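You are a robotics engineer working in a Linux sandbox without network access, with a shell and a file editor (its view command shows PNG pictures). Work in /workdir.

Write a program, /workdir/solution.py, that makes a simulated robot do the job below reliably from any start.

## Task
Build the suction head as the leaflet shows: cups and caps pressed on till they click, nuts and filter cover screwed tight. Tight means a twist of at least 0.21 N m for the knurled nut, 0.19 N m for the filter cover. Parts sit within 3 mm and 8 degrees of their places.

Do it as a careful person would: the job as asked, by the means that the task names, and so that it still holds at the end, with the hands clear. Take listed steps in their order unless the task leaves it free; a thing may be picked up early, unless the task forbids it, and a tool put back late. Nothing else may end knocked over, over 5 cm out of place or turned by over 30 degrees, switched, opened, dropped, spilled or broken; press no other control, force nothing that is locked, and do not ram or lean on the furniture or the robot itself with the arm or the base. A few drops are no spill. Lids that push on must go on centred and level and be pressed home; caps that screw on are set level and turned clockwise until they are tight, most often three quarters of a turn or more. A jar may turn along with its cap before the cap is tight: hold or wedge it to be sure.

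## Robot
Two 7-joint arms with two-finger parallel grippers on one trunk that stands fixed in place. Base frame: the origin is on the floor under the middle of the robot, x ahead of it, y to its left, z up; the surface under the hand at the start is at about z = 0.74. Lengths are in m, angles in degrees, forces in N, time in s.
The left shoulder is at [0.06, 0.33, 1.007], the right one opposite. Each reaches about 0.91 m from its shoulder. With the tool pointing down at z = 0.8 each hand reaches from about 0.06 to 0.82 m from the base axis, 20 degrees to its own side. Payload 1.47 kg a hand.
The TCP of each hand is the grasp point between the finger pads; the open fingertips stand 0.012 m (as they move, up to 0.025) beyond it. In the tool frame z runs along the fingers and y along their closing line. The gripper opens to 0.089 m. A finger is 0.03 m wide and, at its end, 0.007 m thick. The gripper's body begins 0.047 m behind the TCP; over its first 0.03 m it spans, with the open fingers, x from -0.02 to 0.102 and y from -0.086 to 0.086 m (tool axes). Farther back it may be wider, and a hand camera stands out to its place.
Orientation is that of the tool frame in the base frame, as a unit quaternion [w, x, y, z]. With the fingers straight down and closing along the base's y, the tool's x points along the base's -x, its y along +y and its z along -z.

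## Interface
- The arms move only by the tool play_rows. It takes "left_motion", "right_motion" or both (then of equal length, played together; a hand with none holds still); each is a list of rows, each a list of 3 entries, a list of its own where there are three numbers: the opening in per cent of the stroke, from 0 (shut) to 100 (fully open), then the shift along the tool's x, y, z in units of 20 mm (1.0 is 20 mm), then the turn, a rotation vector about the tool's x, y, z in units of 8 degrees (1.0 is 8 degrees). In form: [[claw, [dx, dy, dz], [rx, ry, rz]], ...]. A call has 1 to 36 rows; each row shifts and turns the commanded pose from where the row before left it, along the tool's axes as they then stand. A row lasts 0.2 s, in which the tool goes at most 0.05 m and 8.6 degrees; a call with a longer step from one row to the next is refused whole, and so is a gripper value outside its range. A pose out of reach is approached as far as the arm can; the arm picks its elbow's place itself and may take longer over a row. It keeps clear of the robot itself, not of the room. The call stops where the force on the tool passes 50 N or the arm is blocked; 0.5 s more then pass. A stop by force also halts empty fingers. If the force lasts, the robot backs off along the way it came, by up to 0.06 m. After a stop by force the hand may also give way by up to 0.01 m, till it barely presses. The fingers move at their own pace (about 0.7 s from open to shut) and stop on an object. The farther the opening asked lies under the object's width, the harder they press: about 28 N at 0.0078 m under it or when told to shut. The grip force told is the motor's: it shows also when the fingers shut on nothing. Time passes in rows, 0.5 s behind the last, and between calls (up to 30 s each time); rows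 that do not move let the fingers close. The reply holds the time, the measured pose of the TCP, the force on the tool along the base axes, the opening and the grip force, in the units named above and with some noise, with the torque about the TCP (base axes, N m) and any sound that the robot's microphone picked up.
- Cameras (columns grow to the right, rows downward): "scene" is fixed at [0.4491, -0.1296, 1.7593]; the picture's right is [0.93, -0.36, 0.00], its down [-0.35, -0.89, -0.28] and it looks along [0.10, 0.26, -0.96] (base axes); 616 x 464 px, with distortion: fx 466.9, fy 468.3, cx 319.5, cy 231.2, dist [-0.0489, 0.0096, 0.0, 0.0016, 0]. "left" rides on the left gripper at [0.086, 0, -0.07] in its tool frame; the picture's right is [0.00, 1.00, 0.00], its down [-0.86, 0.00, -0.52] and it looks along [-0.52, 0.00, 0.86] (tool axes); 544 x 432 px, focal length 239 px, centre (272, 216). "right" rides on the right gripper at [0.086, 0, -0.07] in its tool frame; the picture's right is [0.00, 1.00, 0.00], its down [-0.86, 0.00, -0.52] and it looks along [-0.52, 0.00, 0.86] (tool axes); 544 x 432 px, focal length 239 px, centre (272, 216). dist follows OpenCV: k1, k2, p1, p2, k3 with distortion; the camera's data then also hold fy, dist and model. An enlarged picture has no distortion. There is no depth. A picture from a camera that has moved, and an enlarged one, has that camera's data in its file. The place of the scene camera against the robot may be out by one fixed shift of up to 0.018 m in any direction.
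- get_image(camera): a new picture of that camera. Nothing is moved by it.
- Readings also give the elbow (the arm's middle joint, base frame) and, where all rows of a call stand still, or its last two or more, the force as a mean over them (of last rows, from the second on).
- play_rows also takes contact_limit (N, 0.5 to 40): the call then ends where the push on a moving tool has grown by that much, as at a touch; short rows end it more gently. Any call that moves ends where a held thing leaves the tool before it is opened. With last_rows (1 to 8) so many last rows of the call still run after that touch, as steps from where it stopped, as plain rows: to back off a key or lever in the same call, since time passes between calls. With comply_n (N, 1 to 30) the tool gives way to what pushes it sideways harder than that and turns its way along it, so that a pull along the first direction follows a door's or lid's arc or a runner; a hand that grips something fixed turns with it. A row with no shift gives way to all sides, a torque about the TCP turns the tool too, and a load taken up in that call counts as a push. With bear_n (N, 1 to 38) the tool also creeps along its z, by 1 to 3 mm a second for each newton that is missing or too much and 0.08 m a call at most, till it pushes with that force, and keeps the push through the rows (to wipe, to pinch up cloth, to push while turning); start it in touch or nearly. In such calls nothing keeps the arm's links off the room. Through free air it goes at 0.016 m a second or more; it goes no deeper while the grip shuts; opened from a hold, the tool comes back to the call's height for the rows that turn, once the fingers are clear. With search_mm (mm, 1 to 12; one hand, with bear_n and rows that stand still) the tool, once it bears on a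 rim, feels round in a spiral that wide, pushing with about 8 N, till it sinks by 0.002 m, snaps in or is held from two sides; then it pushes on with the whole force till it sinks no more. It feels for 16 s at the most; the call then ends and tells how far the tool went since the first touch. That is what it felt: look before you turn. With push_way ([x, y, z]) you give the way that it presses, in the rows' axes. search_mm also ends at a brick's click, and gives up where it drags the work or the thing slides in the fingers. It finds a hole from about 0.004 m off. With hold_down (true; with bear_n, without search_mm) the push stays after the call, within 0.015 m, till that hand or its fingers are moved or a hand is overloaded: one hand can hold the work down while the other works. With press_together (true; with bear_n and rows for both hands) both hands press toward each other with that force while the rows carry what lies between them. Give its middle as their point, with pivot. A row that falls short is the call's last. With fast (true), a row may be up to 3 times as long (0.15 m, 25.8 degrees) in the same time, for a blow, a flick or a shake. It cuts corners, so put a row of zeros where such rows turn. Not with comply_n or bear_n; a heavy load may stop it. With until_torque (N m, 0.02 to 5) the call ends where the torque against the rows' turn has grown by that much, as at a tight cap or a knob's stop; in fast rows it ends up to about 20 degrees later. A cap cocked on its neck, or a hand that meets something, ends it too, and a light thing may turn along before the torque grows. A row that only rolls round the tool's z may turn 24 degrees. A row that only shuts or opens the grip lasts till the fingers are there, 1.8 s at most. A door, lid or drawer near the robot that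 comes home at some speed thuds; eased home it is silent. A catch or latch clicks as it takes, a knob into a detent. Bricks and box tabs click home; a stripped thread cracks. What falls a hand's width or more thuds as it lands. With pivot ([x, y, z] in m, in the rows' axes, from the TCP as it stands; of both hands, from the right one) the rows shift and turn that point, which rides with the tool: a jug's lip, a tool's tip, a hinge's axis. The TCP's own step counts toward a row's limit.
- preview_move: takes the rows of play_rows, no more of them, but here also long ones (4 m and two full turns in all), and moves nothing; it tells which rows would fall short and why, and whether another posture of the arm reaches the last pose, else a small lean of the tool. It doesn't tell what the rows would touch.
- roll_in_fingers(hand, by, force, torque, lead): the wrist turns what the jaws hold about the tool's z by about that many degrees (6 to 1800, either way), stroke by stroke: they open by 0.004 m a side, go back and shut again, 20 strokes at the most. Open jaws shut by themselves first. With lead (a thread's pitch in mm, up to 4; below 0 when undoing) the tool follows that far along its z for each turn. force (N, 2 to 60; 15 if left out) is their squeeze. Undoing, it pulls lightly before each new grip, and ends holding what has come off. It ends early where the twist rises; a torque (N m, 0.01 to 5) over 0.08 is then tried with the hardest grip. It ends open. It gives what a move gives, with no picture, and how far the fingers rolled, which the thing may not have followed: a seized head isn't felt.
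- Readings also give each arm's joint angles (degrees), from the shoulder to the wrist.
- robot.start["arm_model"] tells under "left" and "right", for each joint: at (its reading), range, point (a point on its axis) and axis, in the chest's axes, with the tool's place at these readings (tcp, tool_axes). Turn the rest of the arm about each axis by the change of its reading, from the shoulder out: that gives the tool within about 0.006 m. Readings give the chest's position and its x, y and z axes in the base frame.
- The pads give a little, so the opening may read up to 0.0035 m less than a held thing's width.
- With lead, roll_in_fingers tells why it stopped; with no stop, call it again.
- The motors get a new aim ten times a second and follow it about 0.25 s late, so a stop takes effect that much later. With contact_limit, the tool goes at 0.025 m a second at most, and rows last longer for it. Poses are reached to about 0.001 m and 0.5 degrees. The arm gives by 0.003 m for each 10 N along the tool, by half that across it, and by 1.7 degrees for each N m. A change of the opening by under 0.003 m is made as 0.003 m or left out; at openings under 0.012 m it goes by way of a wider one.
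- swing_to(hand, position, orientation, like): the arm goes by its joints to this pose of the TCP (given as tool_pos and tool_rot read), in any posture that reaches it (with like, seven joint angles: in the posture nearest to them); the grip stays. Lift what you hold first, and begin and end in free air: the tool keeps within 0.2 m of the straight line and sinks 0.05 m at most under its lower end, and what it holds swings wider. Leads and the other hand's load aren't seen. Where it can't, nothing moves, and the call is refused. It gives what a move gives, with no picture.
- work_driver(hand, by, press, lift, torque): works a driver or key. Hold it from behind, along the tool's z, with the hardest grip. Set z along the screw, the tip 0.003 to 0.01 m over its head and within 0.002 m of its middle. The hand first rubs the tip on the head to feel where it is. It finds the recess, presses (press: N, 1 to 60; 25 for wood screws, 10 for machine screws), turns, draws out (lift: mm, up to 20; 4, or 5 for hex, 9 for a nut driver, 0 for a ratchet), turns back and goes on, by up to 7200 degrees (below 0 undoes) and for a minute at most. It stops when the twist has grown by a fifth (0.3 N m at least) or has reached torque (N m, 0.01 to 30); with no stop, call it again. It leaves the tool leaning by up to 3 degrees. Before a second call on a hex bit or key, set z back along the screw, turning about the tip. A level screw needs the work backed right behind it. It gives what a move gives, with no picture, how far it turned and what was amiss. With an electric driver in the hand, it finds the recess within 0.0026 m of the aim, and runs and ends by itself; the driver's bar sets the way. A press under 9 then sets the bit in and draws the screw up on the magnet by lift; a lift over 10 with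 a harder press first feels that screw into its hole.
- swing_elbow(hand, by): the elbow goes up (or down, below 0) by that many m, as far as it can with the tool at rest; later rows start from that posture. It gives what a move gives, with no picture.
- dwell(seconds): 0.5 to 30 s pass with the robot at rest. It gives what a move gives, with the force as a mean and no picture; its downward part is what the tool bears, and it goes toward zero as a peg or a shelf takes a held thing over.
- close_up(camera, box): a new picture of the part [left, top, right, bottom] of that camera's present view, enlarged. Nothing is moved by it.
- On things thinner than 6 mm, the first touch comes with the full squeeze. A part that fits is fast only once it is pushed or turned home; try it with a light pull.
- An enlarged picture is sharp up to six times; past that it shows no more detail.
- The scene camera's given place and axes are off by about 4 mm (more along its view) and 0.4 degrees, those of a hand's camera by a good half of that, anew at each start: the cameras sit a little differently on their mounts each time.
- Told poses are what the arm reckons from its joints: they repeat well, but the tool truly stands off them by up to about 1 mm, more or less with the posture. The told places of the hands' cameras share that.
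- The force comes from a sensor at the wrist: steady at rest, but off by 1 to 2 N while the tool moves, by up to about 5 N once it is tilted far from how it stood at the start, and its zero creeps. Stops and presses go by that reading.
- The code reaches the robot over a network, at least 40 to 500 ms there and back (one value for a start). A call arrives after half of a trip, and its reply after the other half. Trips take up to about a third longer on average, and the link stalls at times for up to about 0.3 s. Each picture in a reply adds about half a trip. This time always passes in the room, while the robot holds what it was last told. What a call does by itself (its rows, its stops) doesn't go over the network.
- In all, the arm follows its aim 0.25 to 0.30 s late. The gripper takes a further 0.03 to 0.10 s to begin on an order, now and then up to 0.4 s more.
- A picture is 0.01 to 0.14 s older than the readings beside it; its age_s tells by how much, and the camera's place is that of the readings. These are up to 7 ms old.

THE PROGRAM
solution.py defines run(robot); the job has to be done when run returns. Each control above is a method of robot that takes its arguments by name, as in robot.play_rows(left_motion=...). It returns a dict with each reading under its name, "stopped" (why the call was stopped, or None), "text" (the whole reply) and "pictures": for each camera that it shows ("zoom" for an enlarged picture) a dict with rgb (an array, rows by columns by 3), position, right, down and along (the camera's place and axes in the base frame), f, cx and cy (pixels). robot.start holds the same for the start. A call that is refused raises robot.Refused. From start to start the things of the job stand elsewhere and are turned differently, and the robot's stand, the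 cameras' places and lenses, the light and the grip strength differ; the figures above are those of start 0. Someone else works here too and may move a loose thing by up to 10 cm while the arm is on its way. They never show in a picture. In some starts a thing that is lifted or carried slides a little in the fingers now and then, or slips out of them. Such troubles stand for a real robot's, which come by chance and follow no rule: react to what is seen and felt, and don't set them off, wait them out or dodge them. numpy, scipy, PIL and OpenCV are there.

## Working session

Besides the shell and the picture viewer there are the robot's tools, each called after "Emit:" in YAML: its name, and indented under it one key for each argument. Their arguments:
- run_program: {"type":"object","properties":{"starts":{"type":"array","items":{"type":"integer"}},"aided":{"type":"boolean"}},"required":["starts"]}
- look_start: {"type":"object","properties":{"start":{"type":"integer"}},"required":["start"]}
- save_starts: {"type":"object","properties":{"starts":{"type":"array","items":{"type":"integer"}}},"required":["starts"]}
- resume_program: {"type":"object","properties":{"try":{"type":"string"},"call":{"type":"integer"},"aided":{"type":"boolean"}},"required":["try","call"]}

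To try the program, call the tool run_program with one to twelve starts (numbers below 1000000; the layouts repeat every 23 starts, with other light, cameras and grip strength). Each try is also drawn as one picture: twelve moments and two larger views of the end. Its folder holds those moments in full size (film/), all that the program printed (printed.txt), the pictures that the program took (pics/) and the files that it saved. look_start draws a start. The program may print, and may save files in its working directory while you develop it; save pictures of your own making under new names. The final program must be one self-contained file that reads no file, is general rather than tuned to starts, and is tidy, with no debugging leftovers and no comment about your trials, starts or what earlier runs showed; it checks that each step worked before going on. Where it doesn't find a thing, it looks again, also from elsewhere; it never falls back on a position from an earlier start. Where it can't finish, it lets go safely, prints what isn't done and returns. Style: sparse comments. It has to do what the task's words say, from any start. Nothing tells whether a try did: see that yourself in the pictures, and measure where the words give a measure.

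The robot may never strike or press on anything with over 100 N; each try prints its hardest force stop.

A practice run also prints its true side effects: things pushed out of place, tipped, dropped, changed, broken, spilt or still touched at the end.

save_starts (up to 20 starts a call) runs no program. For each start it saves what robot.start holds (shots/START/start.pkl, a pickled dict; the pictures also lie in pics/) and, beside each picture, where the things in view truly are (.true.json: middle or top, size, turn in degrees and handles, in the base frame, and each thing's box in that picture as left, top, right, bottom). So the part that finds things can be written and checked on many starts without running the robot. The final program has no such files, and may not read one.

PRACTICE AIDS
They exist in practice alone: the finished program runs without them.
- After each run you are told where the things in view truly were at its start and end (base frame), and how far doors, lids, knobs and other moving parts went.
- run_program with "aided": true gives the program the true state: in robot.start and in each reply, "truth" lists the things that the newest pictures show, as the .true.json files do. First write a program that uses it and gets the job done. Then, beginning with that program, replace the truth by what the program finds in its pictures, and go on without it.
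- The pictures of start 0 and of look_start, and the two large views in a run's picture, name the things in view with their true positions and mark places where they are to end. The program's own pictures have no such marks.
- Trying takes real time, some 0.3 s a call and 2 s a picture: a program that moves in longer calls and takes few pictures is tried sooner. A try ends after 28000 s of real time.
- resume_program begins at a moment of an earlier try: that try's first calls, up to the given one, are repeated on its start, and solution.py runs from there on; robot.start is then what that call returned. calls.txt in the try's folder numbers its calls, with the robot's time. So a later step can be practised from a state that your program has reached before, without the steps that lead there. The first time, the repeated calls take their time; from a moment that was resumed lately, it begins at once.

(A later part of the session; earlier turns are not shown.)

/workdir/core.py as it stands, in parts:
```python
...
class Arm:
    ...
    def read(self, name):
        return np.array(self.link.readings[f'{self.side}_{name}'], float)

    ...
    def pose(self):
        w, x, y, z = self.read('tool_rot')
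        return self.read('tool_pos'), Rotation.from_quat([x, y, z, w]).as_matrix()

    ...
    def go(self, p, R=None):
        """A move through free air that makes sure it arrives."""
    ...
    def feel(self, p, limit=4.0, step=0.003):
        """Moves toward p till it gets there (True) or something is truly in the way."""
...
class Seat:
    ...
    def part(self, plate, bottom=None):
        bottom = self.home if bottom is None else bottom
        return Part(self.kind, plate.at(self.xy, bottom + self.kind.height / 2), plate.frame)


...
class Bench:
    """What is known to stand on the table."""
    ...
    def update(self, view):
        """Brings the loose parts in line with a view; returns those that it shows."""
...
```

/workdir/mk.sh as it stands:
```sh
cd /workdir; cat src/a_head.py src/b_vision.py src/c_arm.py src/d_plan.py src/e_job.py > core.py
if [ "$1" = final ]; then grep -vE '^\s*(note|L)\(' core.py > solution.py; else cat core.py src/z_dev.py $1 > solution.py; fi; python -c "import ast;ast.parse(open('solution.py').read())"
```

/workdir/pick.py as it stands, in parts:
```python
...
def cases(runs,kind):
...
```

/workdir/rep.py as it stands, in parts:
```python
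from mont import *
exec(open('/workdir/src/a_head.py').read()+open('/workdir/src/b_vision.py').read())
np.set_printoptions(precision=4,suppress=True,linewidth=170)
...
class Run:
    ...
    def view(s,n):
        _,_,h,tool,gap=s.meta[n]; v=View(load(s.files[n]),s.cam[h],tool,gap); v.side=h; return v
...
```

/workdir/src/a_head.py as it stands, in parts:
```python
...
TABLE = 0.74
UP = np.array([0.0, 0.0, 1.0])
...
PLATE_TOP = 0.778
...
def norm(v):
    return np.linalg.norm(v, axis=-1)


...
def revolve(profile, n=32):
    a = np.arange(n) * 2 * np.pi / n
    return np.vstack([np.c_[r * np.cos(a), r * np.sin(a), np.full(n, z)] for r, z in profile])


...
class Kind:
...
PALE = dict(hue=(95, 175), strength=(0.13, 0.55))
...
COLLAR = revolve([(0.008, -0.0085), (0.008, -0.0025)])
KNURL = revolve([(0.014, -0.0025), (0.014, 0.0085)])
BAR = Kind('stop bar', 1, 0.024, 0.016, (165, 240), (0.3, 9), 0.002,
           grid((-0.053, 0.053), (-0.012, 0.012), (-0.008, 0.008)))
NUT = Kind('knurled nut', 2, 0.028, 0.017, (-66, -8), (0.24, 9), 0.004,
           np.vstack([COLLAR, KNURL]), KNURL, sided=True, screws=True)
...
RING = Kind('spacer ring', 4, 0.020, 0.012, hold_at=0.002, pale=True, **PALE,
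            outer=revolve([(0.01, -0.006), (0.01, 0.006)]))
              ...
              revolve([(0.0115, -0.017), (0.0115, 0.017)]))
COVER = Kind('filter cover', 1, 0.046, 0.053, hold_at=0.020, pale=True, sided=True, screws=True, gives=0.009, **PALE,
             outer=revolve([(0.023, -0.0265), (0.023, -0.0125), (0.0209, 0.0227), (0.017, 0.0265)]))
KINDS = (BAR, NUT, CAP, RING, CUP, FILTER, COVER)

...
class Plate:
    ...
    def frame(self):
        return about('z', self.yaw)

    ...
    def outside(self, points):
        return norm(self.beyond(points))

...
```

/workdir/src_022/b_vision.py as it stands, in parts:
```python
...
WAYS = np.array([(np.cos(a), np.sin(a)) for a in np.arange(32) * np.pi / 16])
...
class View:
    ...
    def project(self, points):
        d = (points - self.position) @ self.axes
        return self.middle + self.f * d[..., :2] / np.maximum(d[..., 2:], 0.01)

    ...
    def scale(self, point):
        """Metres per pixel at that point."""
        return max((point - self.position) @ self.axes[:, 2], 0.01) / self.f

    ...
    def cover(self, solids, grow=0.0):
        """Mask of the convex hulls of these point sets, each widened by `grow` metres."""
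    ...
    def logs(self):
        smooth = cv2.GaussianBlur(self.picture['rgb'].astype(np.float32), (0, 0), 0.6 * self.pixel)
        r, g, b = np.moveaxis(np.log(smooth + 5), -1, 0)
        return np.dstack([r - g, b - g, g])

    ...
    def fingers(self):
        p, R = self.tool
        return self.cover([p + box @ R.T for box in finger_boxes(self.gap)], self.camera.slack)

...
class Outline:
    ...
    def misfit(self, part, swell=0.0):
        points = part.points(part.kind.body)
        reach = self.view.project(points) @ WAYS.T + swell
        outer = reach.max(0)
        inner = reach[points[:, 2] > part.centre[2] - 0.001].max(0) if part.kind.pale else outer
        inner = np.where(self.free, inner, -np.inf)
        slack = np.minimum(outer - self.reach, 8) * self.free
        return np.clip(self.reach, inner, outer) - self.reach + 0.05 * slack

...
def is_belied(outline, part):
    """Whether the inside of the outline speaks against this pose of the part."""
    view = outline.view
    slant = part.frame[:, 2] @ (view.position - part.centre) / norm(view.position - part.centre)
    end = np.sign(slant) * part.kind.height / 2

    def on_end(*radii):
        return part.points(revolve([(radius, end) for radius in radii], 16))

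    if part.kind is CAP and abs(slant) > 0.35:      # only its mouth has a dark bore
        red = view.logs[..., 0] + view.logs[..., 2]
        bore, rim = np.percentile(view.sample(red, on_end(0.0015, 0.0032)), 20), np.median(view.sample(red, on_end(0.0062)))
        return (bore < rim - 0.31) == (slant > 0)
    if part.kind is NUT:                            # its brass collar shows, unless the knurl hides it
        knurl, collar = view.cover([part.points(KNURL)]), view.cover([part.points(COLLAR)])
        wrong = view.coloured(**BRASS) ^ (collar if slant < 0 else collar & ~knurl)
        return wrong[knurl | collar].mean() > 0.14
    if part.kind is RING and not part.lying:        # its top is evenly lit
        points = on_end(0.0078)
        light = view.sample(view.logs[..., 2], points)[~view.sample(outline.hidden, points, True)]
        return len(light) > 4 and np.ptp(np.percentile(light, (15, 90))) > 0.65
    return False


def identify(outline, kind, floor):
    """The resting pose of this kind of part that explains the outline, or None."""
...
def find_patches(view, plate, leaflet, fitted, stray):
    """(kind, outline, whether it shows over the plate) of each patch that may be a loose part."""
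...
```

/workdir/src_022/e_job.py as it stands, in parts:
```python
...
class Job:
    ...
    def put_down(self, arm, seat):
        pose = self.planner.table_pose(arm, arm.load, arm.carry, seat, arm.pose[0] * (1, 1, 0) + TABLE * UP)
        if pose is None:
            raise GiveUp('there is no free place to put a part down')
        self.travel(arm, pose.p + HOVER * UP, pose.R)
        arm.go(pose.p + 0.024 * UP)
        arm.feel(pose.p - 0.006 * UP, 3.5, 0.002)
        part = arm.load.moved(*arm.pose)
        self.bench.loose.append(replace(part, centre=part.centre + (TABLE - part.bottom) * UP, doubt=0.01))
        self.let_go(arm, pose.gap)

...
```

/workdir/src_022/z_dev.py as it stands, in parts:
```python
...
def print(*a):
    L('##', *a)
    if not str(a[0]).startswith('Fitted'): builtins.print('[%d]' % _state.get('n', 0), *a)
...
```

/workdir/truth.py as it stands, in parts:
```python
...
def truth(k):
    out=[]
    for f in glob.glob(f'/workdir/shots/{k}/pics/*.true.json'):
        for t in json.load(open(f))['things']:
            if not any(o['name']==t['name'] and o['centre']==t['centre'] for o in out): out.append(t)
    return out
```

View /workdir/view/bad_cover.png

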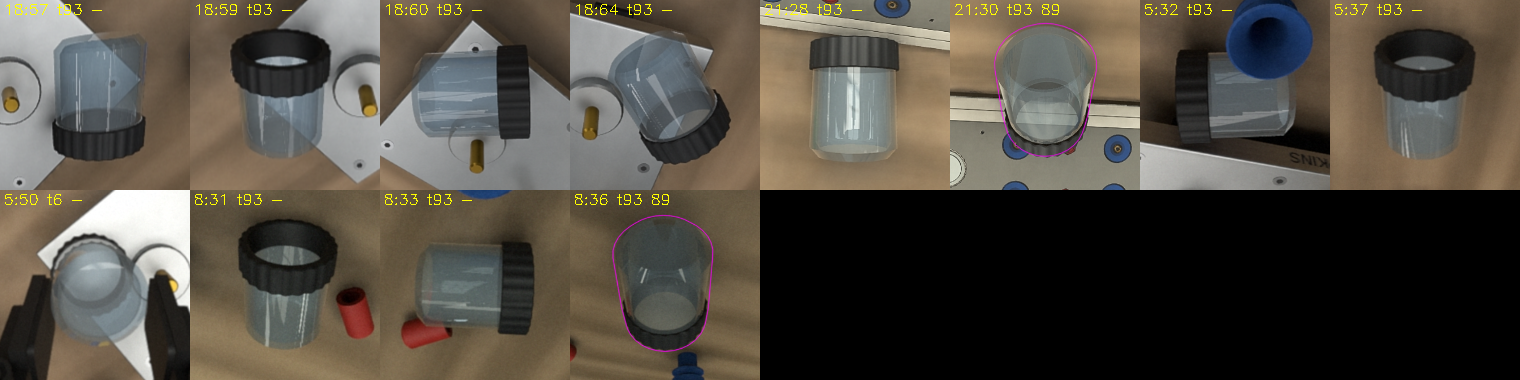

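```bash
cd /workdir && python - <<'E'
def edit(p,*pairs):
    s=open(p).read()
    for a,b in pairs:
        assert s.count(a)==1,(a,s.count(a)); s=s.replace(a,b)
    open(p,'w').write(s)
edit('src/a_head.py',('''KNURL = revolve([(0.014, -0.0025), (0.014, 0.0085)])
''','''KNURL = revolve([(0.014, -0.0025), (0.014, 0.0085)])
BAND = revolve([(0.023, -0.0265), (0.023, -0.0125)])
BOWL = revolve([(0.0209, -0.0125), (0.0209, 0.0227), (0.017, 0.0265)])
'''),('''COVER = Kind('filter cover', 1, 0.046, 0.053, hold_at=0.020, pale=True, sided=True, screws=True, gives=0.009, **PALE,
             outer=revolve([(0.023, -0.0265), (0.023, -0.0125), (0.0209, 0.0227), (0.017, 0.0265)]))
''','''COVER = Kind('filter cover', 1, 0.046, 0.053, hold_at=0.020, pale=True, sided=True, screws=True, gives=0.009, **PALE,
             outer=np.vstack([BAND, BOWL]), lies_at=93)
'''))
edit('src/b_vision.py',('''        points = part.points(part.kind.body)
        reach = self.view.project(points) @ WAYS.T + swell
        outer = reach.max(0)
        inner = reach[points[:, 2] > part.centre[2] - 0.001].max(0) if part.kind.pale else outer
''','''        def reach(points):
            return (self.view.project(points) @ WAYS.T).max(0) + swell

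        points = part.points(part.kind.body)
        inner = outer = reach(points)
        if part.kind is COVER and part.lying:       # the rim of its clear bowl hardly shows
            points = part.points(np.vstack([BAND, 0.82 * BOWL]))
        if part.kind.pale:
            inner = reach(points[points[:, 2] > part.centre[2] - 0.001])
'''))
edit('src/e_job.py',('''        arm.go(pose.p + 0.024 * UP)
        arm.feel(pose.p - 0.006 * UP, 3.5, 0.002)
''','''        if arm.feel(pose.p + 0.015 * UP, 4, 0.005):
            arm.feel(pose.p - 0.006 * UP, 3.5, 0.002)
'''))
E
python t_all.py cover 22; cat > t_cov.py <<'E'
from rep import *
from pick import cases
RR={}
def share(v,p):
    m=v.cover([p.points(BAND)])&~v.cover([p.points(BOWL)])&~v.fingers()
    d=(v.logs[...,2]-v.camera.wood[2])[m]
    return m.sum(),(np.percentile(d,(30,50,70)).round(1) if m.any() else None)
seen=set()
for run,st,n,who,P,yaw,tilt in cases([22],'cover'):
    R=RR.get((run,st)) or Run(run,st); RR[run,st]=R; v=R.view(n)
    for kind,o,over in find_patches(v,R.plate[v.side],R.leaflet,[],COVER):
        if kind is COVER:
            for f in [TABLE]*int(not over)+[PLATE_TOP]:
                p=identify(o,COVER,f)
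                if p and not(p.astray and R.plate[v.side].outside(p.centre)):
                    t=np.degrees(np.arccos(p.frame[2,2].clip(-1,1))); print(st,n,'ok ' if abs(t-tilt)<20 and norm(p.centre-P)<.008 else 'BAD',int(t),tilt,'%.1f'%(1e3*norm(p.centre-P)),'sc%.1f'%(1e3*v.scale(P)),*share(v,p))
E
timeout 500 python t_cov.py | awk '{k=$1" "$3" "$4" "$7; if(c[k]++<2)print}' | head -70
```

```text
(0, 'plate', 'near', 'none') 1
(0, 'table', 'far', 'WRONG') 1
(0, 'table', 'far', 'ok') 1
(0, 'table', 'near', 'ok') 7
(90, 'plate', 'far', 'none') 4
(90, 'plate', 'far', 'ok') 1
(90, 'plate', 'near', 'none') 3
(90, 'plate', 'near', 'ok') 2
(90, 'table', 'far', 'none') 2
(90, 'table', 'far', 'ok') 11
(90, 'table', 'near', 'none') 2
(90, 'table', 'near', 'ok') 14
18 25 ok  92 93 2.2 sc1.3 397 [-0.9 -0.7 -0.6]
18 26 ok  92 93 0.7 sc0.3 6486 [-1.3 -1.1 -1. ]
18 27 ok  92 93 0.6 sc0.3 4365 [-1.2 -1.1 -1. ]
18 28 ok  0 0 1.0 sc0.4 2287 [-1.6 -1.3 -1.1]
18 57 ok  93 93 1.6 sc0.5 2809 [-1.2 -1.  -0.9]
18 58 ok  92 93 1.3 sc0.5 2676 [-1.2 -1.  -0.9]
18 61 ok  92 93 1.1 sc1.0 664 [-1.  -0.8 -0.6]
18 64 BAD 0 93 5.7 sc0.4 2418 [-0.2 -0.1 -0. ]
18 69 ok  92 93 3.4 sc1.4 447 [-1.  -0.8 -0.7]
18 70 ok  92 93 3.2 sc1.2 489 [-1.2 -0.9 -0.8]
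18 73 ok  92 93 1.3 sc1.0 771 [-0.9 -0.7 -0.6]
18 80 ok  92 93 1.5 sc0.5 2788 [-1.  -0.9 -0.7]
18 82 BAD 92 93 50.8 sc0.5 1692 [-1.1 -1.  -0.9]
18 82 ok  93 93 4.5 sc0.5 2488 [-0.2 -0.2 -0.1]
18 96 BAD 0 93 24.7 sc1.4 185 [0.2 0.7 0.7]
18 97 BAD 0 93 23.4 sc1.4 177 [0.7 0.7 0.7]
18 98 BAD 92 93 12.4 sc0.4 4340 [-0.1  0.   0.1]
18 103 BAD 92 93 46.0 sc1.4 324 [-0.1  0.   0.1]
18 103 ok  92 93 6.0 sc1.4 395 [-0.1  0.1  0.1]
18 104 ok  92 93 4.4 sc1.2 503 [-1.1 -0.8 -0.6]
18 108 ok  92 93 1.6 sc0.6 2219 [-1.6 -1.4 -1.2]
18 109 ok  92 93 2.7 sc0.4 5542 [-1.3 -1.1 -1. ]
2 50 ok  92 93 1.2 sc1.1 470 [-1.2 -1.  -0.9]
2 51 ok  92 93 1.3 sc1.4 426 [-1.4 -1.2 -0.9]
21 26 BAD 0 93 4.7 sc1.4 241 [-0.4 -0.4 -0.3]
21 27 ok  92 93 1.0 sc0.4 3957 [-1.3 -1.1 -1. ]
21 28 ok  92 93 1.5 sc0.4 5574 [-1.2 -1.  -0.8]
21 29 ok  92 93 1.5 sc1.0 684 [-1.1 -1.  -0.8]
21 30 ok  92 93 1.8 sc0.3 3967 [-1.1 -1.  -0.9]
21 31 ok  0 0 1.1 sc0.4 2404 [-1.5 -1.3 -0.9]
21 40 BAD 92 0 4.6 sc1.1 559 [-0.6 -0.4 -0.3]
21 46 ok  0 0 0.6 sc0.8 740 [-1.2 -0.5  0.5]
21 47 ok  0 0 2.2 sc0.4 2338 [-1.7 -1.4 -1. ]
21 48 BAD 92 0 72.4 sc0.3 2506 [-0.7 -0.6 -0.5]
5 31 ok  92 93 4.0 sc0.8 1007 [-0.5 -0.4 -0.4]
5 33 ok  92 93 3.6 sc0.9 861 [-1.2 -0.9 -0.7]
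5 34 ok  92 93 2.0 sc0.3 6058 [-1.3 -1.1 -0.8]
5 35 ok  92 93 1.5 sc0.4 5510 [-1.  -0.8 -0.6]
5 36 ok  92 93 2.5 sc1.0 663 [-0.8 -0.7 -0.6]
5 37 ok  92 93 2.2 sc0.3 6432 [-1.7 -1.5 -1.4]
5 38 ok  92 93 2.8 sc1.0 787 [-1.4 -1.3 -1.1]
5 39 ok  92 93 3.5 sc1.4 360 [-1.2 -1.  -0.9]
5 40 ok  93 93 3.7 sc1.5 313 [-1.3 -1.1 -1. ]
5 42 ok  92 93 0.5 sc0.4 5495 [-1.1 -0.9 -0.7]
5 43 ok  0 0 1.2 sc0.4 2330 [-1.3 -1.1 -0.9]
5 51 ok  0 0 0.6 sc0.4 2388 [-1.6 -1.3 -1. ]
8 29 ok  92 93 3.6 sc1.5 313 [-0.3 -0.2 -0.2]
8 32 ok  92 93 2.2 sc1.0 743 [-1.3 -1.2 -0.9]
8 33 ok  92 93 0.8 sc0.4 6143 [-1.3 -1.1 -0.9]
8 34 ok  92 93 1.7 sc1.0 743 [-1.  -0.8 -0.6]
8 35 ok  92 93 1.3 sc0.3 7112 [-1.3 -1.1 -1. ]
8 36 ok  92 93 2.4 sc0.3 4433 [-1.2 -1.1 -1. ]
8 37 ok  0 0 0.9 sc0.4 2313 [-1.4 -1.1 -0.7]
8 46 ok  92 93 1.7 sc1.1 559 [-1.  -0.9 -0.8]
8 48 ok  0 0 1.2 sc0.4 2312 [-1.5 -1.2 -0.9]
```

```bash
cd /workdir && cat > ed.py <<'E'
def edit(p,*pairs):
    s=open(p).read()
    for a,b in pairs:
        assert s.count(a)==1,(a,s.count(a)); s=s.replace(a,b)
    open(p,'w').write(s)
E
python - <<'E'
from ed import edit
edit('src/b_vision.py',('''    if part.kind is RING and not part.lying: ''','''    if part.kind is COVER:                          # its band is black
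        band = view.cover([part.points(BAND)]) & ~view.cover([part.points(BOWL)]) & ~view.fingers()
        return band.sum() > 100 and np.percentile(view.logs[band, 2], 20) > view.camera.wood[2] - 0.45
    if part.kind is RING and not part.lying: '''))
E
cat > t_reg.py <<'E'
# overview and first close views of natural runs against the layout's truth: t_reg.py srcdir run...
import sys,collections
from rep import *
from truth import truth
src=sys.argv[1]
exec(''.join(open(f'/workdir/{src}/{f}.py').read() for f in('a_head','b_vision','c_arm','d_plan')))
import rep; rep.__dict__.update({k:v for k,v in globals().items() if k in('Camera','Plate','Leaflet','View')})
cnt=collections.Counter()
for run in map(int,sys.argv[2:]):
  for d in sorted(glob.glob('runs/%03d_start*'%run)):
    st=int(d.split('start')[1]); R=Run(run,st); B=Bench(); B.plate=R.plate['left']; B.leaflet=R.leaflet
    for n in sorted(R.meta)[:4]: B.update(R.view(n))
    T=[t for t in truth(st%23) if any(k.name==t['name'] for k in KINDS)]; msg=[]
    for t in T:
        ps=[p for p in B.loose if p.kind.name==t['name'] and norm(p.centre-t['centre'])<0.012]
        r='none' if not ps else 'ok' if (ps[0].lying if t['name'].endswith('cap') else ps[0].ready) else 'pose'
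        cnt[t['name'],r]+=1
        if r!='ok': msg.append(t['name'].split()[-1]+':'+r)
    for p in B.loose:
        if not any(p.kind.name==t['name'] and norm(p.centre-t['centre'])<0.012 for t in T): cnt[p.kind.name,'ghost']+=1; msg.append('ghost %s %s'%(p.kind.name,p.centre[:2].round(2)))
    if msg: print(st,msg)
print(sorted(cnt.items()))
E
(timeout 550 python t_reg.py src_021 19 20 > r_old.txt 2>&1 &) ; timeout 550 python t_reg.py src 19 20 > r_new.txt 2>&1; sleep 5; cat r_old.txt; echo; cat r_new.txt
```

```text
115 ['ghost filter cover [ 0.56 -0.14]']
[(('air filter', 'ok'), 18), (('blanking cap', 'ok'), 36), (('filter cover', 'ghost'), 1), (('filter cover', 'ok'), 18), (('knurled nut', 'ok'), 36), (('spacer ring', 'ok'), 72), (('stop bar', 'ok'), 18), (('suction cup', 'ok'), 72)]

[(('air filter', 'ok'), 18), (('blanking cap', 'ok'), 36), (('filter cover', 'ok'), 18), (('knurled nut', 'ok'), 36), (('spacer ring', 'ok'), 72), (('stop bar', 'ok'), 18), (('suction cup', 'ok'), 72)]
```

```bash
cd /workdir && sh mk.sh && rm -rf src_023 && cp -r src src_023
```

```text
(no output)
```

Emit:
run_program:
  starts: [142,143,144,145,146,147,148,149,150,151,152,153]

```text
start 142: the program ran to its end; ended at 1076 s after 499 calls; force stops 0; side effects: none; picture: runs/023_start142/film.png
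truly, at the start (base frame, m): spacer ring middle [0.382, 0.075, 0.746], turned -145.0 degrees; spacer ring middle [0.65, 0.208, 0.746], turned -56.0 degrees; spacer ring middle [0.529, 0.051, 0.746], turned -172.0 degrees; spacer ring middle [0.457, 0.246, 0.746], turned 10.0 degrees; stop bar middle [0.727, -0.122, 0.748], turned 130.0 degrees; air filter middle [0.342, -0.165, 0.757], turned 132.0 degrees; suction cup middle [0.575, -0.202, 0.757], turned 166.0 degrees; suction cup middle [0.42, -0.047, 0.757], turned -137.0 degrees; suction cup middle [0.636, -0.418, 0.757], turned 96.0 degrees; suction cup middle [0.69, -0.281, 0.757], turned 76.0 degrees; blanking cap middle [0.524, -0.083, 0.748], turned 17.0 degrees; knurled nut middle [0.574, 0.307, 0.748], turned -123.0 degrees; blanking cap middle [0.833, -0.274, 0.748], turned 163.0 degrees; knurled nut middle [0.461, 0.078, 0.748], turned -106.0 degrees; filter cover middle [0.612, -0.277, 0.766], turned 91.0 degrees
truly, at the end (base frame, m): spacer ring middle [0.57, 0.084, 0.789], turned -145.0 degrees; spacer ring middle [0.629, 0.085, 0.789], turned -53.0 degrees; spacer ring middle [0.57, -0.036, 0.789], turned -172.0 degrees; spacer ring middle [0.631, -0.035, 0.789], turned 9.0 degrees; stop bar middle [0.6, 0.145, 0.786], turned 90.0 degrees; air filter middle [0.6, -0.115, 0.804], turned 132.0 degrees; suction cup middle [0.63, 0.085, 0.812], turned 167.0 degrees; suction cup middle [0.57, -0.035, 0.812], turned -106.0 degrees; suction cup middle [0.63, -0.035, 0.812], turned 91.0 degrees; suction cup middle [0.57, 0.085, 0.812], turned 59.0 degrees; blanking cap middle [0.57, 0.025, 0.797], turned -126.0 degrees; knurled nut middle [0.634, 0.145, 0.802], turned -150.0 degrees; blanking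 cap middle [0.63, 0.025, 0.797], turned -138.0 degrees; knurled nut middle [0.566, 0.145, 0.802], turned -151.0 degrees; filter cover middle [0.6, -0.115, 0.805], turned 94.0 degrees
[139] The blanking cap is not where it was; looking again.
[258] The spacer ring has not found its seat; feeling for it.
[334] The suction cup is not where it was; looking again.
[354] The suction cup has not found its seat; feeling for it.
[405] The suction cup has not found its seat; feeling for it.
[499] The suction head is built.

start 143: the program ran to its end; ended at 1026 s after 483 calls; force stops 0; side effects: none; picture: runs/023_start143/film.png
truly, at the start (base frame, m): spacer ring middle [0.445, 0.02, 0.746], turned 61.0 degrees; spacer ring middle [0.622, 0.286, 0.746], turned -37.0 degrees; spacer ring middle [0.703, 0.091, 0.746], turned 33.0 degrees; spacer ring middle [0.732, 0.282, 0.746], turned 55.0 degrees; stop bar middle [0.718, -0.061, 0.748], turned 101.0 degrees; air filter middle [0.672, -0.207, 0.757], turned 81.0 degrees; suction cup middle [0.563, -0.249, 0.757], turned -15.0 degrees; suction cup middle [0.723, -0.261, 0.757], turned 27.0 degrees; suction cup middle [0.478, -0.108, 0.757], turned -4.0 degrees; suction cup middle [0.694, -0.375, 0.757], turned 4.0 degrees; blanking cap middle [0.69, -0.14, 0.748], turned 46.0 degrees; knurled nut middle [0.495, 0.096, 0.748], turned -63.0 degrees; blanking cap middle [0.709, 0.033, 0.748], turned -10.0 degrees; knurled nut middle [0.564, 0.189, 0.748], turned 34.0 degrees; filter cover middle [0.79, 0.02, 0.766], turned 74.0 degrees
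truly, at the end (base frame, m): spacer ring middle [0.57, 0.084, 0.789], turned 76.0 degrees; spacer ring middle [0.63, -0.036, 0.789], turned -37.0 degrees; spacer ring middle [0.63, 0.085, 0.789], turned 33.0 degrees; spacer ring middle [0.57, -0.036, 0.789], turned 55.0 degrees; stop bar middle [0.601, 0.145, 0.786], turned 90.0 degrees; air filter middle [0.6, -0.115, 0.804], turned 81.0 degrees; suction cup middle [0.63, 0.085, 0.812], turned -13.0 degrees; suction cup middle [0.57, 0.085, 0.812], turned 30.0 degrees; suction cup middle [0.57, -0.035, 0.812], turned 0.0 degrees; suction cup middle [0.63, -0.035, 0.812], turned 0.0 degrees; blanking cap middle [0.57, 0.025, 0.797], turned -36.0 degrees; knurled nut middle [0.566, 0.145, 0.802], turned -120.0 degrees; blanking cap middle [0.63, 0.025, 0.797], turned -175.0 degrees; knurled nut middle [0.634, 0.145, 0.802], turned 82.0 degrees; filter cover middle [0.6, -0.115, 0.805], turned 78.0 degrees
[337] The suction cup has not found its seat; feeling for it.
[387] The suction cup has not found its seat; feeling for it.
[483] The suction head is built.

start 144: the program ran to its end; ended at 1190 s after 561 calls; force stops 0; side effects: none; picture: runs/023_start144/film.png
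truly, at the start (base frame, m): spacer ring middle [0.765, 0.122, 0.746], turned -167.0 degrees; spacer ring middle [0.758, 0.327, 0.746], turned -3.0 degrees; spacer ring middle [0.781, 0.41, 0.746], turned -171.0 degrees; spacer ring middle [0.488, 0.129, 0.746], turned -53.0 degrees; stop bar middle [0.786, 0.212, 0.748], turned -129.0 degrees; air filter middle [0.716, -0.118, 0.757], turned 141.0 degrees; suction cup middle [0.754, -0.228, 0.757], turned 0.0 degrees; suction cup middle [0.488, -0.125, 0.757], turned 151.0 degrees; suction cup middle [0.654, -0.149, 0.757], turned 129.0 degrees; suction cup middle [0.586, -0.266, 0.757], turned -151.0 degrees; blanking cap middle [0.759, 0.067, 0.748], turned -175.0 degrees; knurled nut middle [0.546, 0.317, 0.748], turned -46.0 degrees; blanking cap middle [0.462, 0.017, 0.748], turned 2.0 degrees; knurled nut middle [0.434, 0.224, 0.748], turned 82.0 degrees; filter cover middle [0.373, -0.134, 0.766], turned 4.0 degrees
truly, at the end (base frame, m): spacer ring middle [0.631, 0.135, 0.789], turned -168.0 degrees; spacer ring middle [0.63, 0.014, 0.789], turned -6.0 degrees; spacer ring middle [0.57, 0.015, 0.789], turned -170.0 degrees; spacer ring middle [0.57, 0.134, 0.789], turned -54.0 degrees; stop bar middle [0.599, 0.195, 0.786], turned -90.0 degrees; air filter middle [0.6, -0.065, 0.804], turned 142.0 degrees; suction cup middle [0.63, 0.015, 0.812], turned 0.0 degrees; suction cup middle [0.57, 0.135, 0.812], turned 143.0 degrees; suction cup middle [0.63, 0.135, 0.812], turned -145.0 degrees; suction cup middle [0.57, 0.015, 0.812], turned -143.0 degrees; blanking cap middle [0.57, 0.075, 0.797], turned 82.0 degrees; knurled nut middle [0.634, 0.195, 0.802], turned -58.0 degrees; blanking cap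 middle [0.63, 0.075, 0.797], turned -111.0 degrees; knurled nut middle [0.566, 0.195, 0.802], turned 41.0 degrees; filter cover middle [0.6, -0.065, 0.805], turned 12.0 degrees
[87] Setback: the knurled nut has slid in the fingers.
[105] Setback: the knurled nut has slid in the fingers.
[123] Setback: the knurled nut has slid in the fingers.
[165] Setback: the knurled nut has slid in the fingers.
[422] The suction cup has not found its seat; feeling for it.
[465] The suction cup has not found its seat; feeling for it.
[492] The suction cup has not found its seat; feeling for it.
[561] The suction head is built.

start 145: the program ran to its end; ended at 930 s after 433 calls; force stops 0; side effects: none; picture: runs/023_start145/film.png
truly, at the start (base frame, m): spacer ring middle [0.72, 0.141, 0.746], turned -26.0 degrees; spacer ring middle [0.487, 0.088, 0.746], turned 118.0 degrees; spacer ring middle [0.55, 0.234, 0.746], turned 4.0 degrees; spacer ring middle [0.712, -0.054, 0.746], turned 81.0 degrees; stop bar middle [0.76, -0.001, 0.748], turned -98.0 degrees; air filter middle [0.534, -0.277, 0.757], turned 105.0 degrees; suction cup middle [0.688, -0.44, 0.757], turned 68.0 degrees; suction cup middle [0.353, -0.328, 0.757], turned 26.0 degrees; suction cup middle [0.407, -0.125, 0.757], turned -38.0 degrees; suction cup middle [0.493, -0.161, 0.757], turned -178.0 degrees; blanking cap middle [0.667, -0.296, 0.748], turned 67.0 degrees; knurled nut middle [0.579, 0.374, 0.748], turned -21.0 degrees; blanking cap middle [0.484, -0.011, 0.748], turned -10.0 degrees; knurled nut middle [0.451, 0.278, 0.748], turned 152.0 degrees; filter cover middle [0.5, -0.396, 0.766], turned 96.0 degrees
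truly, at the end (base frame, m): spacer ring middle [0.63, -0.086, 0.789], turned -25.0 degrees; spacer ring middle [0.57, 0.035, 0.789], turned 89.0 degrees; spacer ring middle [0.57, -0.085, 0.789], turned 5.0 degrees; spacer ring middle [0.631, 0.035, 0.789], turned 52.0 degrees; stop bar middle [0.601, 0.094, 0.786], turned -90.0 degrees; air filter middle [0.601, -0.165, 0.804], turned 106.0 degrees; suction cup middle [0.63, -0.085, 0.812], turned 70.0 degrees; suction cup middle [0.57, -0.085, 0.812], turned 27.0 degrees; suction cup middle [0.57, 0.035, 0.812], turned -37.0 degrees; suction cup middle [0.63, 0.035, 0.812], turned -180.0 degrees; blanking cap middle [0.63, -0.025, 0.797], turned -70.0 degrees; knurled nut middle [0.566, 0.095, 0.802], turned -77.0 degrees; blanking cap middle [0.57, -0.025, 0.797], turned 113.0 degrees; knurled nut middle [0.634, 0.095, 0.802], turned 126.0 degrees; filter cover middle [0.6, -0.165, 0.805], turned 101.0 degrees
[303] The suction cup has not found its seat; feeling for it.
[355] The suction cup has not found its seat; feeling for it.
[433] The suction head is built.

start 146: the program ran to its end; ended at 1163 s after 536 calls; force stops 0; side effects: none; picture: runs/023_start146/film.png
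truly, at the start (base frame, m): spacer ring middle [0.675, 0.315, 0.746], turned 77.0 degrees; spacer ring middle [0.692, 0.383, 0.746], turned -54.0 degrees; spacer ring middle [0.592, 0.453, 0.746], turned -142.0 degrees; spacer ring middle [0.785, 0.344, 0.746], turned 103.0 degrees; stop bar middle [0.461, 0.376, 0.748], turned 53.0 degrees; air filter middle [0.721, -0.116, 0.757], turned -97.0 degrees; suction cup middle [0.741, 0.028, 0.757], turned -62.0 degrees; suction cup middle [0.739, -0.234, 0.757], turned 115.0 degrees; suction cup middle [0.471, 0.038, 0.757], turned -10.0 degrees; suction cup middle [0.465, -0.319, 0.757], turned 74.0 degrees; blanking cap middle [0.569, 0.288, 0.748], turned -128.0 degrees; knurled nut middle [0.741, 0.19, 0.748], turned -7.0 degrees; blanking cap middle [0.467, -0.219, 0.748], turned 37.0 degrees; knurled nut middle [0.365, 0.128, 0.748], turned 110.0 degrees; filter cover middle [0.568, -0.21, 0.766], turned -36.0 degrees
truly, at the end (base frame, m): spacer ring middle [0.631, 0.135, 0.789], turned 70.0 degrees; spacer ring middle [0.571, 0.135, 0.789], turned -55.0 degrees; spacer ring middle [0.57, 0.015, 0.789], turned -164.0 degrees; spacer ring middle [0.63, 0.014, 0.789], turned 103.0 degrees; stop bar middle [0.6, 0.195, 0.786], turned 90.0 degrees; air filter middle [0.601, -0.065, 0.804], turned -97.0 degrees; suction cup middle [0.63, 0.135, 0.812], turned -53.0 degrees; suction cup middle [0.57, 0.015, 0.812], turned -77.0 degrees; suction cup middle [0.57, 0.135, 0.812], turned -13.0 degrees; suction cup middle [0.63, 0.015, 0.812], turned 72.0 degrees; blanking cap middle [0.57, 0.075, 0.797], turned 91.0 degrees; knurled nut middle [0.634, 0.195, 0.802], turned -34.0 degrees; blanking cap middle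 [0.63, 0.075, 0.797], turned -95.0 degrees; knurled nut middle [0.566, 0.195, 0.802], turned 39.0 degrees; filter cover middle [0.6, -0.065, 0.805], turned -29.0 degrees
[237] The blanking cap has not found its seat; feeling for it.
[332] The suction cup has not found its seat; feeling for it.
[363] The suction cup has not found its seat; feeling for it.
[382] Setback: the suction cup slipped out of the fingers.
[400] The suction cup has not found its seat; feeling for it.
[448] Setback: the suction cup slipped out of the fingers.
[536] The suction head is built.

start 147: the program ran to its end; ended at 1188 s after 488 calls; force stops 0; side effects: none; picture: runs/023_start147/film.png
truly, at the start (base frame, m): spacer ring middle [0.775, 0.044, 0.746], turned 12.0 degrees; spacer ring middle [0.759, 0.233, 0.746], turned -24.0 degrees; spacer ring middle [0.688, 0.328, 0.746], turned -66.0 degrees; spacer ring middle [0.387, 0.139, 0.746], turned 66.0 degrees; stop bar middle [0.691, -0.008, 0.748], turned 13.0 degrees; air filter middle [0.671, -0.388, 0.757], turned 165.0 degrees; suction cup middle [0.497, -0.366, 0.757], turned -129.0 degrees; suction cup middle [0.458, -0.22, 0.757], turned 143.0 degrees; suction cup middle [0.682, -0.213, 0.757], turned 168.0 degrees; suction cup middle [0.617, -0.234, 0.757], turned -62.0 degrees; blanking cap middle [0.779, -0.256, 0.748], turned 42.0 degrees; knurled nut middle [0.462, 0.159, 0.748], turned 121.0 degrees; blanking cap middle [0.486, 0.107, 0.748], turned -116.0 degrees; knurled nut middle [0.577, 0.243, 0.748], turned -148.0 degrees; filter cover middle [0.461, -0.026, 0.766], turned -28.0 degrees
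truly, at the end (base frame, m): spacer ring middle [0.63, 0.085, 0.789], turned 14.0 degrees; spacer ring middle [0.63, -0.035, 0.789], turned -23.0 degrees; spacer ring middle [0.57, -0.036, 0.789], turned -67.0 degrees; spacer ring middle [0.57, 0.085, 0.789], turned 66.0 degrees; stop bar middle [0.6, 0.145, 0.786], turned 90.0 degrees; air filter middle [0.601, -0.115, 0.804], turned 165.0 degrees; suction cup middle [0.57, -0.035, 0.812], turned -130.0 degrees; suction cup middle [0.63, -0.035, 0.812], turned 144.0 degrees; suction cup middle [0.63, 0.085, 0.812], turned 165.0 degrees; suction cup middle [0.57, 0.085, 0.812], turned -45.0 degrees; blanking cap middle [0.57, 0.025, 0.797], turned -97.0 degrees; knurled nut middle [0.566, 0.145, 0.802], turned 138.0 degrees; blanking cap middle [0.63, 0.025, 0.797], turned 84.0 degrees; knurled nut middle [0.634, 0.145, 0.802], turned -174.0 degrees; filter cover middle [0.6, -0.115, 0.805], turned -20.0 degrees
[181] The blanking cap is not where it was; looking again.
[349] The suction cup has not found its seat; feeling for it.
[376] The suction cup has not found its seat; feeling for it.
[402] The suction cup has not found its seat; feeling for it.
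[462] The filter cover is not where it was; looking again.
[488] The suction head is built.

start 148: the program ran to its end; ended at 1223 s after 470 calls; force stops 0; side effects: none; picture: runs/023_start148/film.png
truly, at the start (base frame, m): spacer ring middle [0.729, 0.204, 0.746], turned -154.0 degrees; spacer ring middle [0.719, 0.048, 0.746], turned -102.0 degrees; spacer ring middle [0.709, 0.002, 0.746], turned -97.0 degrees; spacer ring middle [0.72, 0.155, 0.746], turned 102.0 degrees; stop bar middle [0.43, 0.018, 0.748], turned 155.0 degrees; air filter middle [0.494, -0.291, 0.757], turned -113.0 degrees; suction cup middle [0.416, -0.101, 0.757], turned -155.0 degrees; suction cup middle [0.515, 0.074, 0.757], turned -129.0 degrees; suction cup middle [0.5, -0.177, 0.757], turned -50.0 degrees; suction cup middle [0.78, -0.221, 0.757], turned -99.0 degrees; blanking cap middle [0.618, 0.201, 0.748], turned -94.0 degrees; knurled nut middle [0.422, 0.118, 0.748], turned -23.0 degrees; blanking cap middle [0.777, -0.306, 0.748], turned 41.0 degrees; knurled nut middle [0.811, 0.002, 0.748], turned 65.0 degrees; filter cover middle [0.673, -0.185, 0.766], turned 102.0 degrees
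truly, at the end (base frame, m): spacer ring middle [0.57, -0.035, 0.789], turned -154.0 degrees; spacer ring middle [0.63, 0.085, 0.789], turned -102.0 degrees; spacer ring middle [0.57, 0.085, 0.789], turned -97.0 degrees; spacer ring middle [0.63, -0.036, 0.789], turned 96.0 degrees; stop bar middle [0.601, 0.145, 0.786], turned 90.0 degrees; air filter middle [0.6, -0.115, 0.804], turned -114.0 degrees; suction cup middle [0.57, 0.085, 0.812], turned -153.0 degrees; suction cup middle [0.63, 0.085, 0.812], turned -130.0 degrees; suction cup middle [0.57, -0.035, 0.812], turned -51.0 degrees; suction cup middle [0.63, -0.035, 0.812], turned -106.0 degrees; blanking cap middle [0.63, 0.025, 0.797], turned 79.0 degrees; knurled nut middle [0.634, 0.145, 0.802], turned -50.0 degrees; blanking cap middle [0.57, 0.025, 0.797], turned -155.0 degrees; knurled nut middle [0.566, 0.145, 0.802], turned 65.0 degrees; filter cover middle [0.6, -0.115, 0.805], turned 107.0 degrees
[390] The suction cup has not found its seat; feeling for it.
[441] The air filter has not found its seat; feeling for it.
[470] The suction head is built.

start 149: the program ran to its end; ended at 1041 s after 495 calls; force stops 0; side effects: none; picture: runs/023_start149/film.png
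truly, at the start (base frame, m): spacer ring middle [0.49, 0.38, 0.746], turned -103.0 degrees; spacer ring middle [0.795, 0.374, 0.746], turned -95.0 degrees; spacer ring middle [0.712, 0.02, 0.746], turned -90.0 degrees; spacer ring middle [0.504, 0.197, 0.746], turned -81.0 degrees; stop bar middle [0.784, 0.493, 0.748], turned 169.0 degrees; air filter middle [0.726, -0.157, 0.757], turned 119.0 degrees; suction cup middle [0.584, -0.234, 0.757], turned 40.0 degrees; suction cup middle [0.508, 0.121, 0.757], turned 3.0 degrees; suction cup middle [0.445, -0.069, 0.757], turned 44.0 degrees; suction cup middle [0.739, -0.042, 0.757], turned 179.0 degrees; blanking cap middle [0.506, -0.107, 0.748], turned -69.0 degrees; knurled nut middle [0.534, 0.301, 0.748], turned -96.0 degrees; blanking cap middle [0.654, -0.112, 0.748], turned 0.0 degrees; knurled nut middle [0.432, 0.399, 0.748], turned 30.0 degrees; filter cover middle [0.443, 0.079, 0.766], turned 24.0 degrees
truly, at the end (base frame, m): spacer ring middle [0.57, 0.185, 0.789], turned -103.0 degrees; spacer ring middle [0.57, 0.065, 0.789], turned -69.0 degrees; spacer ring middle [0.63, 0.065, 0.789], turned -89.0 degrees; spacer ring middle [0.631, 0.185, 0.789], turned -80.0 degrees; stop bar middle [0.601, 0.244, 0.786], turned 90.0 degrees; air filter middle [0.6, -0.015, 0.804], turned 123.0 degrees; suction cup middle [0.57, 0.065, 0.812], turned 41.0 degrees; suction cup middle [0.63, 0.185, 0.812], turned 2.0 degrees; suction cup middle [0.57, 0.185, 0.812], turned 42.0 degrees; suction cup middle [0.63, 0.065, 0.812], turned 179.0 degrees; blanking cap middle [0.63, 0.125, 0.797], turned 110.0 degrees; knurled nut middle [0.634, 0.245, 0.802], turned -96.0 degrees; blanking cap middle [0.57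, 0.125, 0.797], turned 53.0 degrees; knurled nut middle [0.566, 0.245, 0.802], turned 153.0 degrees; filter cover middle [0.6, -0.015, 0.805], turned 32.0 degrees
[59] Setback: the stop bar slipped out of the fingers.
[243] The blanking cap has not found its seat; feeling for it.
[318] Setback: the spacer ring slipped out of the fingers.
[464] The air filter has not found its seat; feeling for it.
[495] The suction head is built.

start 150: the program ran to its end; ended at 1028 s after 472 calls; force stops 0; side effects: none; picture: runs/023_start150/film.png
truly, at the start (base frame, m): spacer ring middle [0.619, 0.506, 0.746], turned 155.0 degrees; spacer ring middle [0.852, 0.36, 0.746], turned -74.0 degrees; spacer ring middle [0.76, 0.144, 0.746], turned -84.0 degrees; spacer ring middle [0.612, 0.307, 0.746], turned 46.0 degrees; stop bar middle [0.774, -0.012, 0.748], turned -38.0 degrees; air filter middle [0.796, -0.091, 0.757], turned -164.0 degrees; suction cup middle [0.602, -0.224, 0.757], turned -115.0 degrees; suction cup middle [0.79, -0.213, 0.757], turned 155.0 degrees; suction cup middle [0.688, -0.054, 0.757], turned -158.0 degrees; suction cup middle [0.466, -0.166, 0.757], turned -160.0 degrees; blanking cap middle [0.492, -0.114, 0.748], turned -7.0 degrees; knurled nut middle [0.37, 0.298, 0.748], turned 94.0 degrees; blanking cap middle [0.523, 0.224, 0.748], turned -177.0 degrees; knurled nut middle [0.728, 0.254, 0.748], turned -62.0 degrees; filter cover middle [0.49, 0.011, 0.766], turned 31.0 degrees
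truly, at the end (base frame, m): spacer ring middle [0.63, 0.064, 0.789], turned -69.0 degrees; spacer ring middle [0.571, 0.065, 0.789], turned -93.0 degrees; stop bar middle [0.599, 0.245, 0.786], turned -91.0 degrees; air filter middle [0.601, -0.015, 0.804], turned -164.0 degrees; suction cup middle [0.63, 0.065, 0.812], turned -114.0 degrees; suction cup middle [0.57, 0.065, 0.812], turned 154.0 degrees; suction cup middle [0.63, 0.185, 0.812], turned -159.0 degrees; suction cup middle [0.57, 0.185, 0.812], turned -159.0 degrees; blanking cap middle [0.57, 0.125, 0.797], turned 174.0 degrees; knurled nut middle [0.566, 0.245, 0.802], turned 112.0 degrees; blanking cap middle [0.63, 0.125, 0.797], turned -88.0 degrees; knurled nut middle [0.634, 0.245, 0.802], turned -87.0 degrees; filter cover middle [0.6, -0.015, 0.805], turned 39.0 degrees
[84] The stop bar has not found its seat; feeling for it.
[131] The knurled nut has not found its seat; feeling for it.
[176] The blanking cap has not found its seat; feeling for it.
[216] The blanking cap has not found its seat; feeling for it.
[254] Setback: the fingers did not close on the spacer ring.
[289] The spacer ring has not found its seat; feeling for it.
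[344] The suction cup has not found its seat; feeling for it.
[370] The suction cup has not found its seat; feeling for it.
[472] The suction head is built.

start 151: the program ran to its end; ended at 1072 s after 483 calls; force stops 0; side effects: none; picture: runs/023_start151/film.png
truly, at the start (base frame, m): spacer ring middle [0.511, -0.148, 0.746], turned -130.0 degrees; spacer ring middle [0.692, 0.128, 0.746], turned 152.0 degrees; spacer ring middle [0.778, 0.008, 0.746], turned 86.0 degrees; spacer ring middle [0.733, -0.166, 0.746], turned 167.0 degrees; stop bar middle [0.589, 0.228, 0.748], turned -135.0 degrees; air filter middle [0.772, -0.406, 0.757], turned -151.0 degrees; suction cup middle [0.4, -0.246, 0.757], turned 20.0 degrees; suction cup middle [0.556, -0.237, 0.757], turned -36.0 degrees; suction cup middle [0.731, -0.263, 0.757], turned -169.0 degrees; suction cup middle [0.573, -0.361, 0.757], turned -18.0 degrees; blanking cap middle [0.678, 0.05, 0.748], turned 85.0 degrees; knurled nut middle [0.629, 0.354, 0.748], turned -136.0 degrees; blanking cap middle [0.707, -0.311, 0.748], turned -168.0 degrees; knurled nut middle [0.694, -0.085, 0.748], turned -175.0 degrees; filter cover middle [0.476, -0.22, 0.766], turned -43.0 degrees
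truly, at the end (base frame, m): spacer ring middle [0.57, 0.035, 0.789], turned -131.0 degrees; spacer ring middle [0.63, 0.035, 0.789], turned 152.0 degrees; spacer ring middle [0.57, -0.085, 0.789], turned 83.0 degrees; spacer ring middle [0.63, -0.085, 0.789], turned -134.0 degrees; stop bar middle [0.6, 0.095, 0.786], turned -90.0 degrees; air filter middle [0.601, -0.165, 0.804], turned -152.0 degrees; suction cup middle [0.57, 0.035, 0.812], turned 20.0 degrees; suction cup middle [0.57, -0.085, 0.812], turned -56.0 degrees; suction cup middle [0.63, 0.035, 0.812], turned -170.0 degrees; suction cup middle [0.63, -0.085, 0.812], turned -19.0 degrees; blanking cap middle [0.57, -0.025, 0.797], turned -114.0 degrees; knurled nut middle [0.634, 0.095, 0.802], turned 175.0 degrees; blanking cap middle [0.63, -0.025, 0.797], turned 90.0 degrees; knurled nut middle [0.566, 0.095, 0.802], turned 158.0 degrees; filter cover middle [0.6, -0.165, 0.805], turned -36.0 degrees
[333] The suction cup has not found its seat; feeling for it.
[408] The suction cup has not found its seat; feeling for it.
[483] The suction head is built.

start 152: the program ran to its end; ended at 1100 s after 472 calls; force stops 0; side effects: none; picture: runs/023_start152/film.png
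truly, at the start (base frame, m): spacer ring middle [0.391, 0.266, 0.746], turned -94.0 degrees; spacer ring middle [0.764, -0.092, 0.746], turned -80.0 degrees; spacer ring middle [0.783, -0.045, 0.746], turned -84.0 degrees; spacer ring middle [0.798, 0.127, 0.746], turned -46.0 degrees; stop bar middle [0.715, -0.195, 0.748], turned -167.0 degrees; air filter middle [0.433, -0.346, 0.757], turned 81.0 degrees; suction cup middle [0.556, -0.182, 0.758], turned -164.0 degrees; suction cup middle [0.622, -0.24, 0.757], turned -112.0 degrees; suction cup middle [0.507, 0.071, 0.757], turned 36.0 degrees; suction cup middle [0.765, -0.353, 0.757], turned 141.0 degrees; blanking cap middle [0.393, 0.071, 0.748], turned -50.0 degrees; knurled nut middle [0.424, -0.05, 0.748], turned 95.0 degrees; blanking cap middle [0.335, -0.11, 0.748], turned 51.0 degrees; knurled nut middle [0.661, 0.201, 0.748], turned -103.0 degrees; filter cover middle [0.566, -0.316, 0.766], turned -12.0 degrees
truly, at the end (base frame, m): spacer ring middle [0.57, -0.035, 0.789], turned -98.0 degrees; spacer ring middle [0.63, -0.035, 0.789], turned -80.0 degrees; spacer ring middle [0.57, 0.085, 0.789], turned -85.0 degrees; spacer ring middle [0.631, 0.085, 0.789], turned -61.0 degrees; stop bar middle [0.601, 0.145, 0.786], turned -90.0 degrees; air filter middle [0.6, -0.115, 0.804], turned 79.0 degrees; suction cup middle [0.57, -0.035, 0.812], turned -172.0 degrees; suction cup middle [0.57, 0.085, 0.812], turned -109.0 degrees; suction cup middle [0.63, 0.085, 0.812], turned 36.0 degrees; suction cup middle [0.63, -0.035, 0.812], turned 151.0 degrees; blanking cap middle [0.63, 0.025, 0.797], turned 131.0 degrees; knurled nut middle [0.566, 0.145, 0.802], turned 114.0 degrees; blanking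 cap middle [0.57, 0.025, 0.797], turned -128.0 degrees; knurled nut middle [0.634, 0.145, 0.802], turned -173.0 degrees; filter cover middle [0.6, -0.115, 0.805], turned -3.0 degrees
[172] Setback: no clear way leads there.
[304] The suction cup has not found its seat; feeling for it.
[332] The suction cup has not found its seat; feeling for it.
[357] The suction cup has not found its seat; feeling for it.
[428] The air filter is not where it was; looking again.
[472] The suction head is built.

start 153: the program ran to its end; ended at 1124 s after 482 calls; force stops 0; side effects: none; picture: runs/023_start153/film.png
truly, at the start (base frame, m): spacer ring middle [0.389, -0.053, 0.746], turned 174.0 degrees; spacer ring middle [0.695, 0.297, 0.746], turned -81.0 degrees; spacer ring middle [0.743, -0.057, 0.746], turned 146.0 degrees; spacer ring middle [0.66, 0.16, 0.746], turned 170.0 degrees; stop bar middle [0.793, 0.232, 0.748], turned 91.0 degrees; air filter middle [0.73, -0.411, 0.757], turned -71.0 degrees; suction cup middle [0.511, 0.025, 0.757], turned -120.0 degrees; suction cup middle [0.627, -0.376, 0.757], turned -68.0 degrees; suction cup middle [0.591, -0.314, 0.757], turned 36.0 degrees; suction cup middle [0.316, -0.264, 0.757], turned 26.0 degrees; blanking cap middle [0.567, 0.157, 0.748], turned -78.0 degrees; knurled nut middle [0.496, 0.174, 0.748], turned 40.0 degrees; blanking cap middle [0.453, -0.153, 0.748], turned -158.0 degrees; knurled nut middle [0.532, 0.091, 0.748], turned -16.0 degrees; filter cover middle [0.741, -0.22, 0.766], turned 110.0 degrees
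truly, at the end (base frame, m): spacer ring middle [0.57, 0.035, 0.789], turned 115.0 degrees; stop bar middle [0.601, 0.094, 0.786], turned 90.0 degrees; air filter middle [0.6, -0.165, 0.804], turned -86.0 degrees; suction cup middle [0.57, -0.085, 0.812], turned -119.0 degrees; suction cup middle [0.63, -0.085, 0.812], turned -71.0 degrees; suction cup middle [0.63, 0.035, 0.812], turned 36.0 degrees; suction cup middle [0.57, 0.035, 0.812], turned 34.0 degrees; blanking cap middle [0.57, -0.025, 0.797], turned 93.0 degrees; knurled nut middle [0.634, 0.095, 0.802], turned 13.0 degrees; blanking cap middle [0.63, -0.025, 0.797], turned 83.0 degrees; knurled nut middle [0.566, 0.095, 0.802], turned -43.0 degrees; filter cover middle [0.6, -0.165, 0.805], turned 117.0 degrees
[162] The blanking cap is not where it was; looking again.
[272] Setback: the fingers did not close on the spacer ring.
[344] The suction cup has not found its seat; feeling for it.
[371] The suction cup has not found its seat; feeling for it.
[399] The suction cup has not found its seat; feeling for it.
[482] The suction head is built.
```

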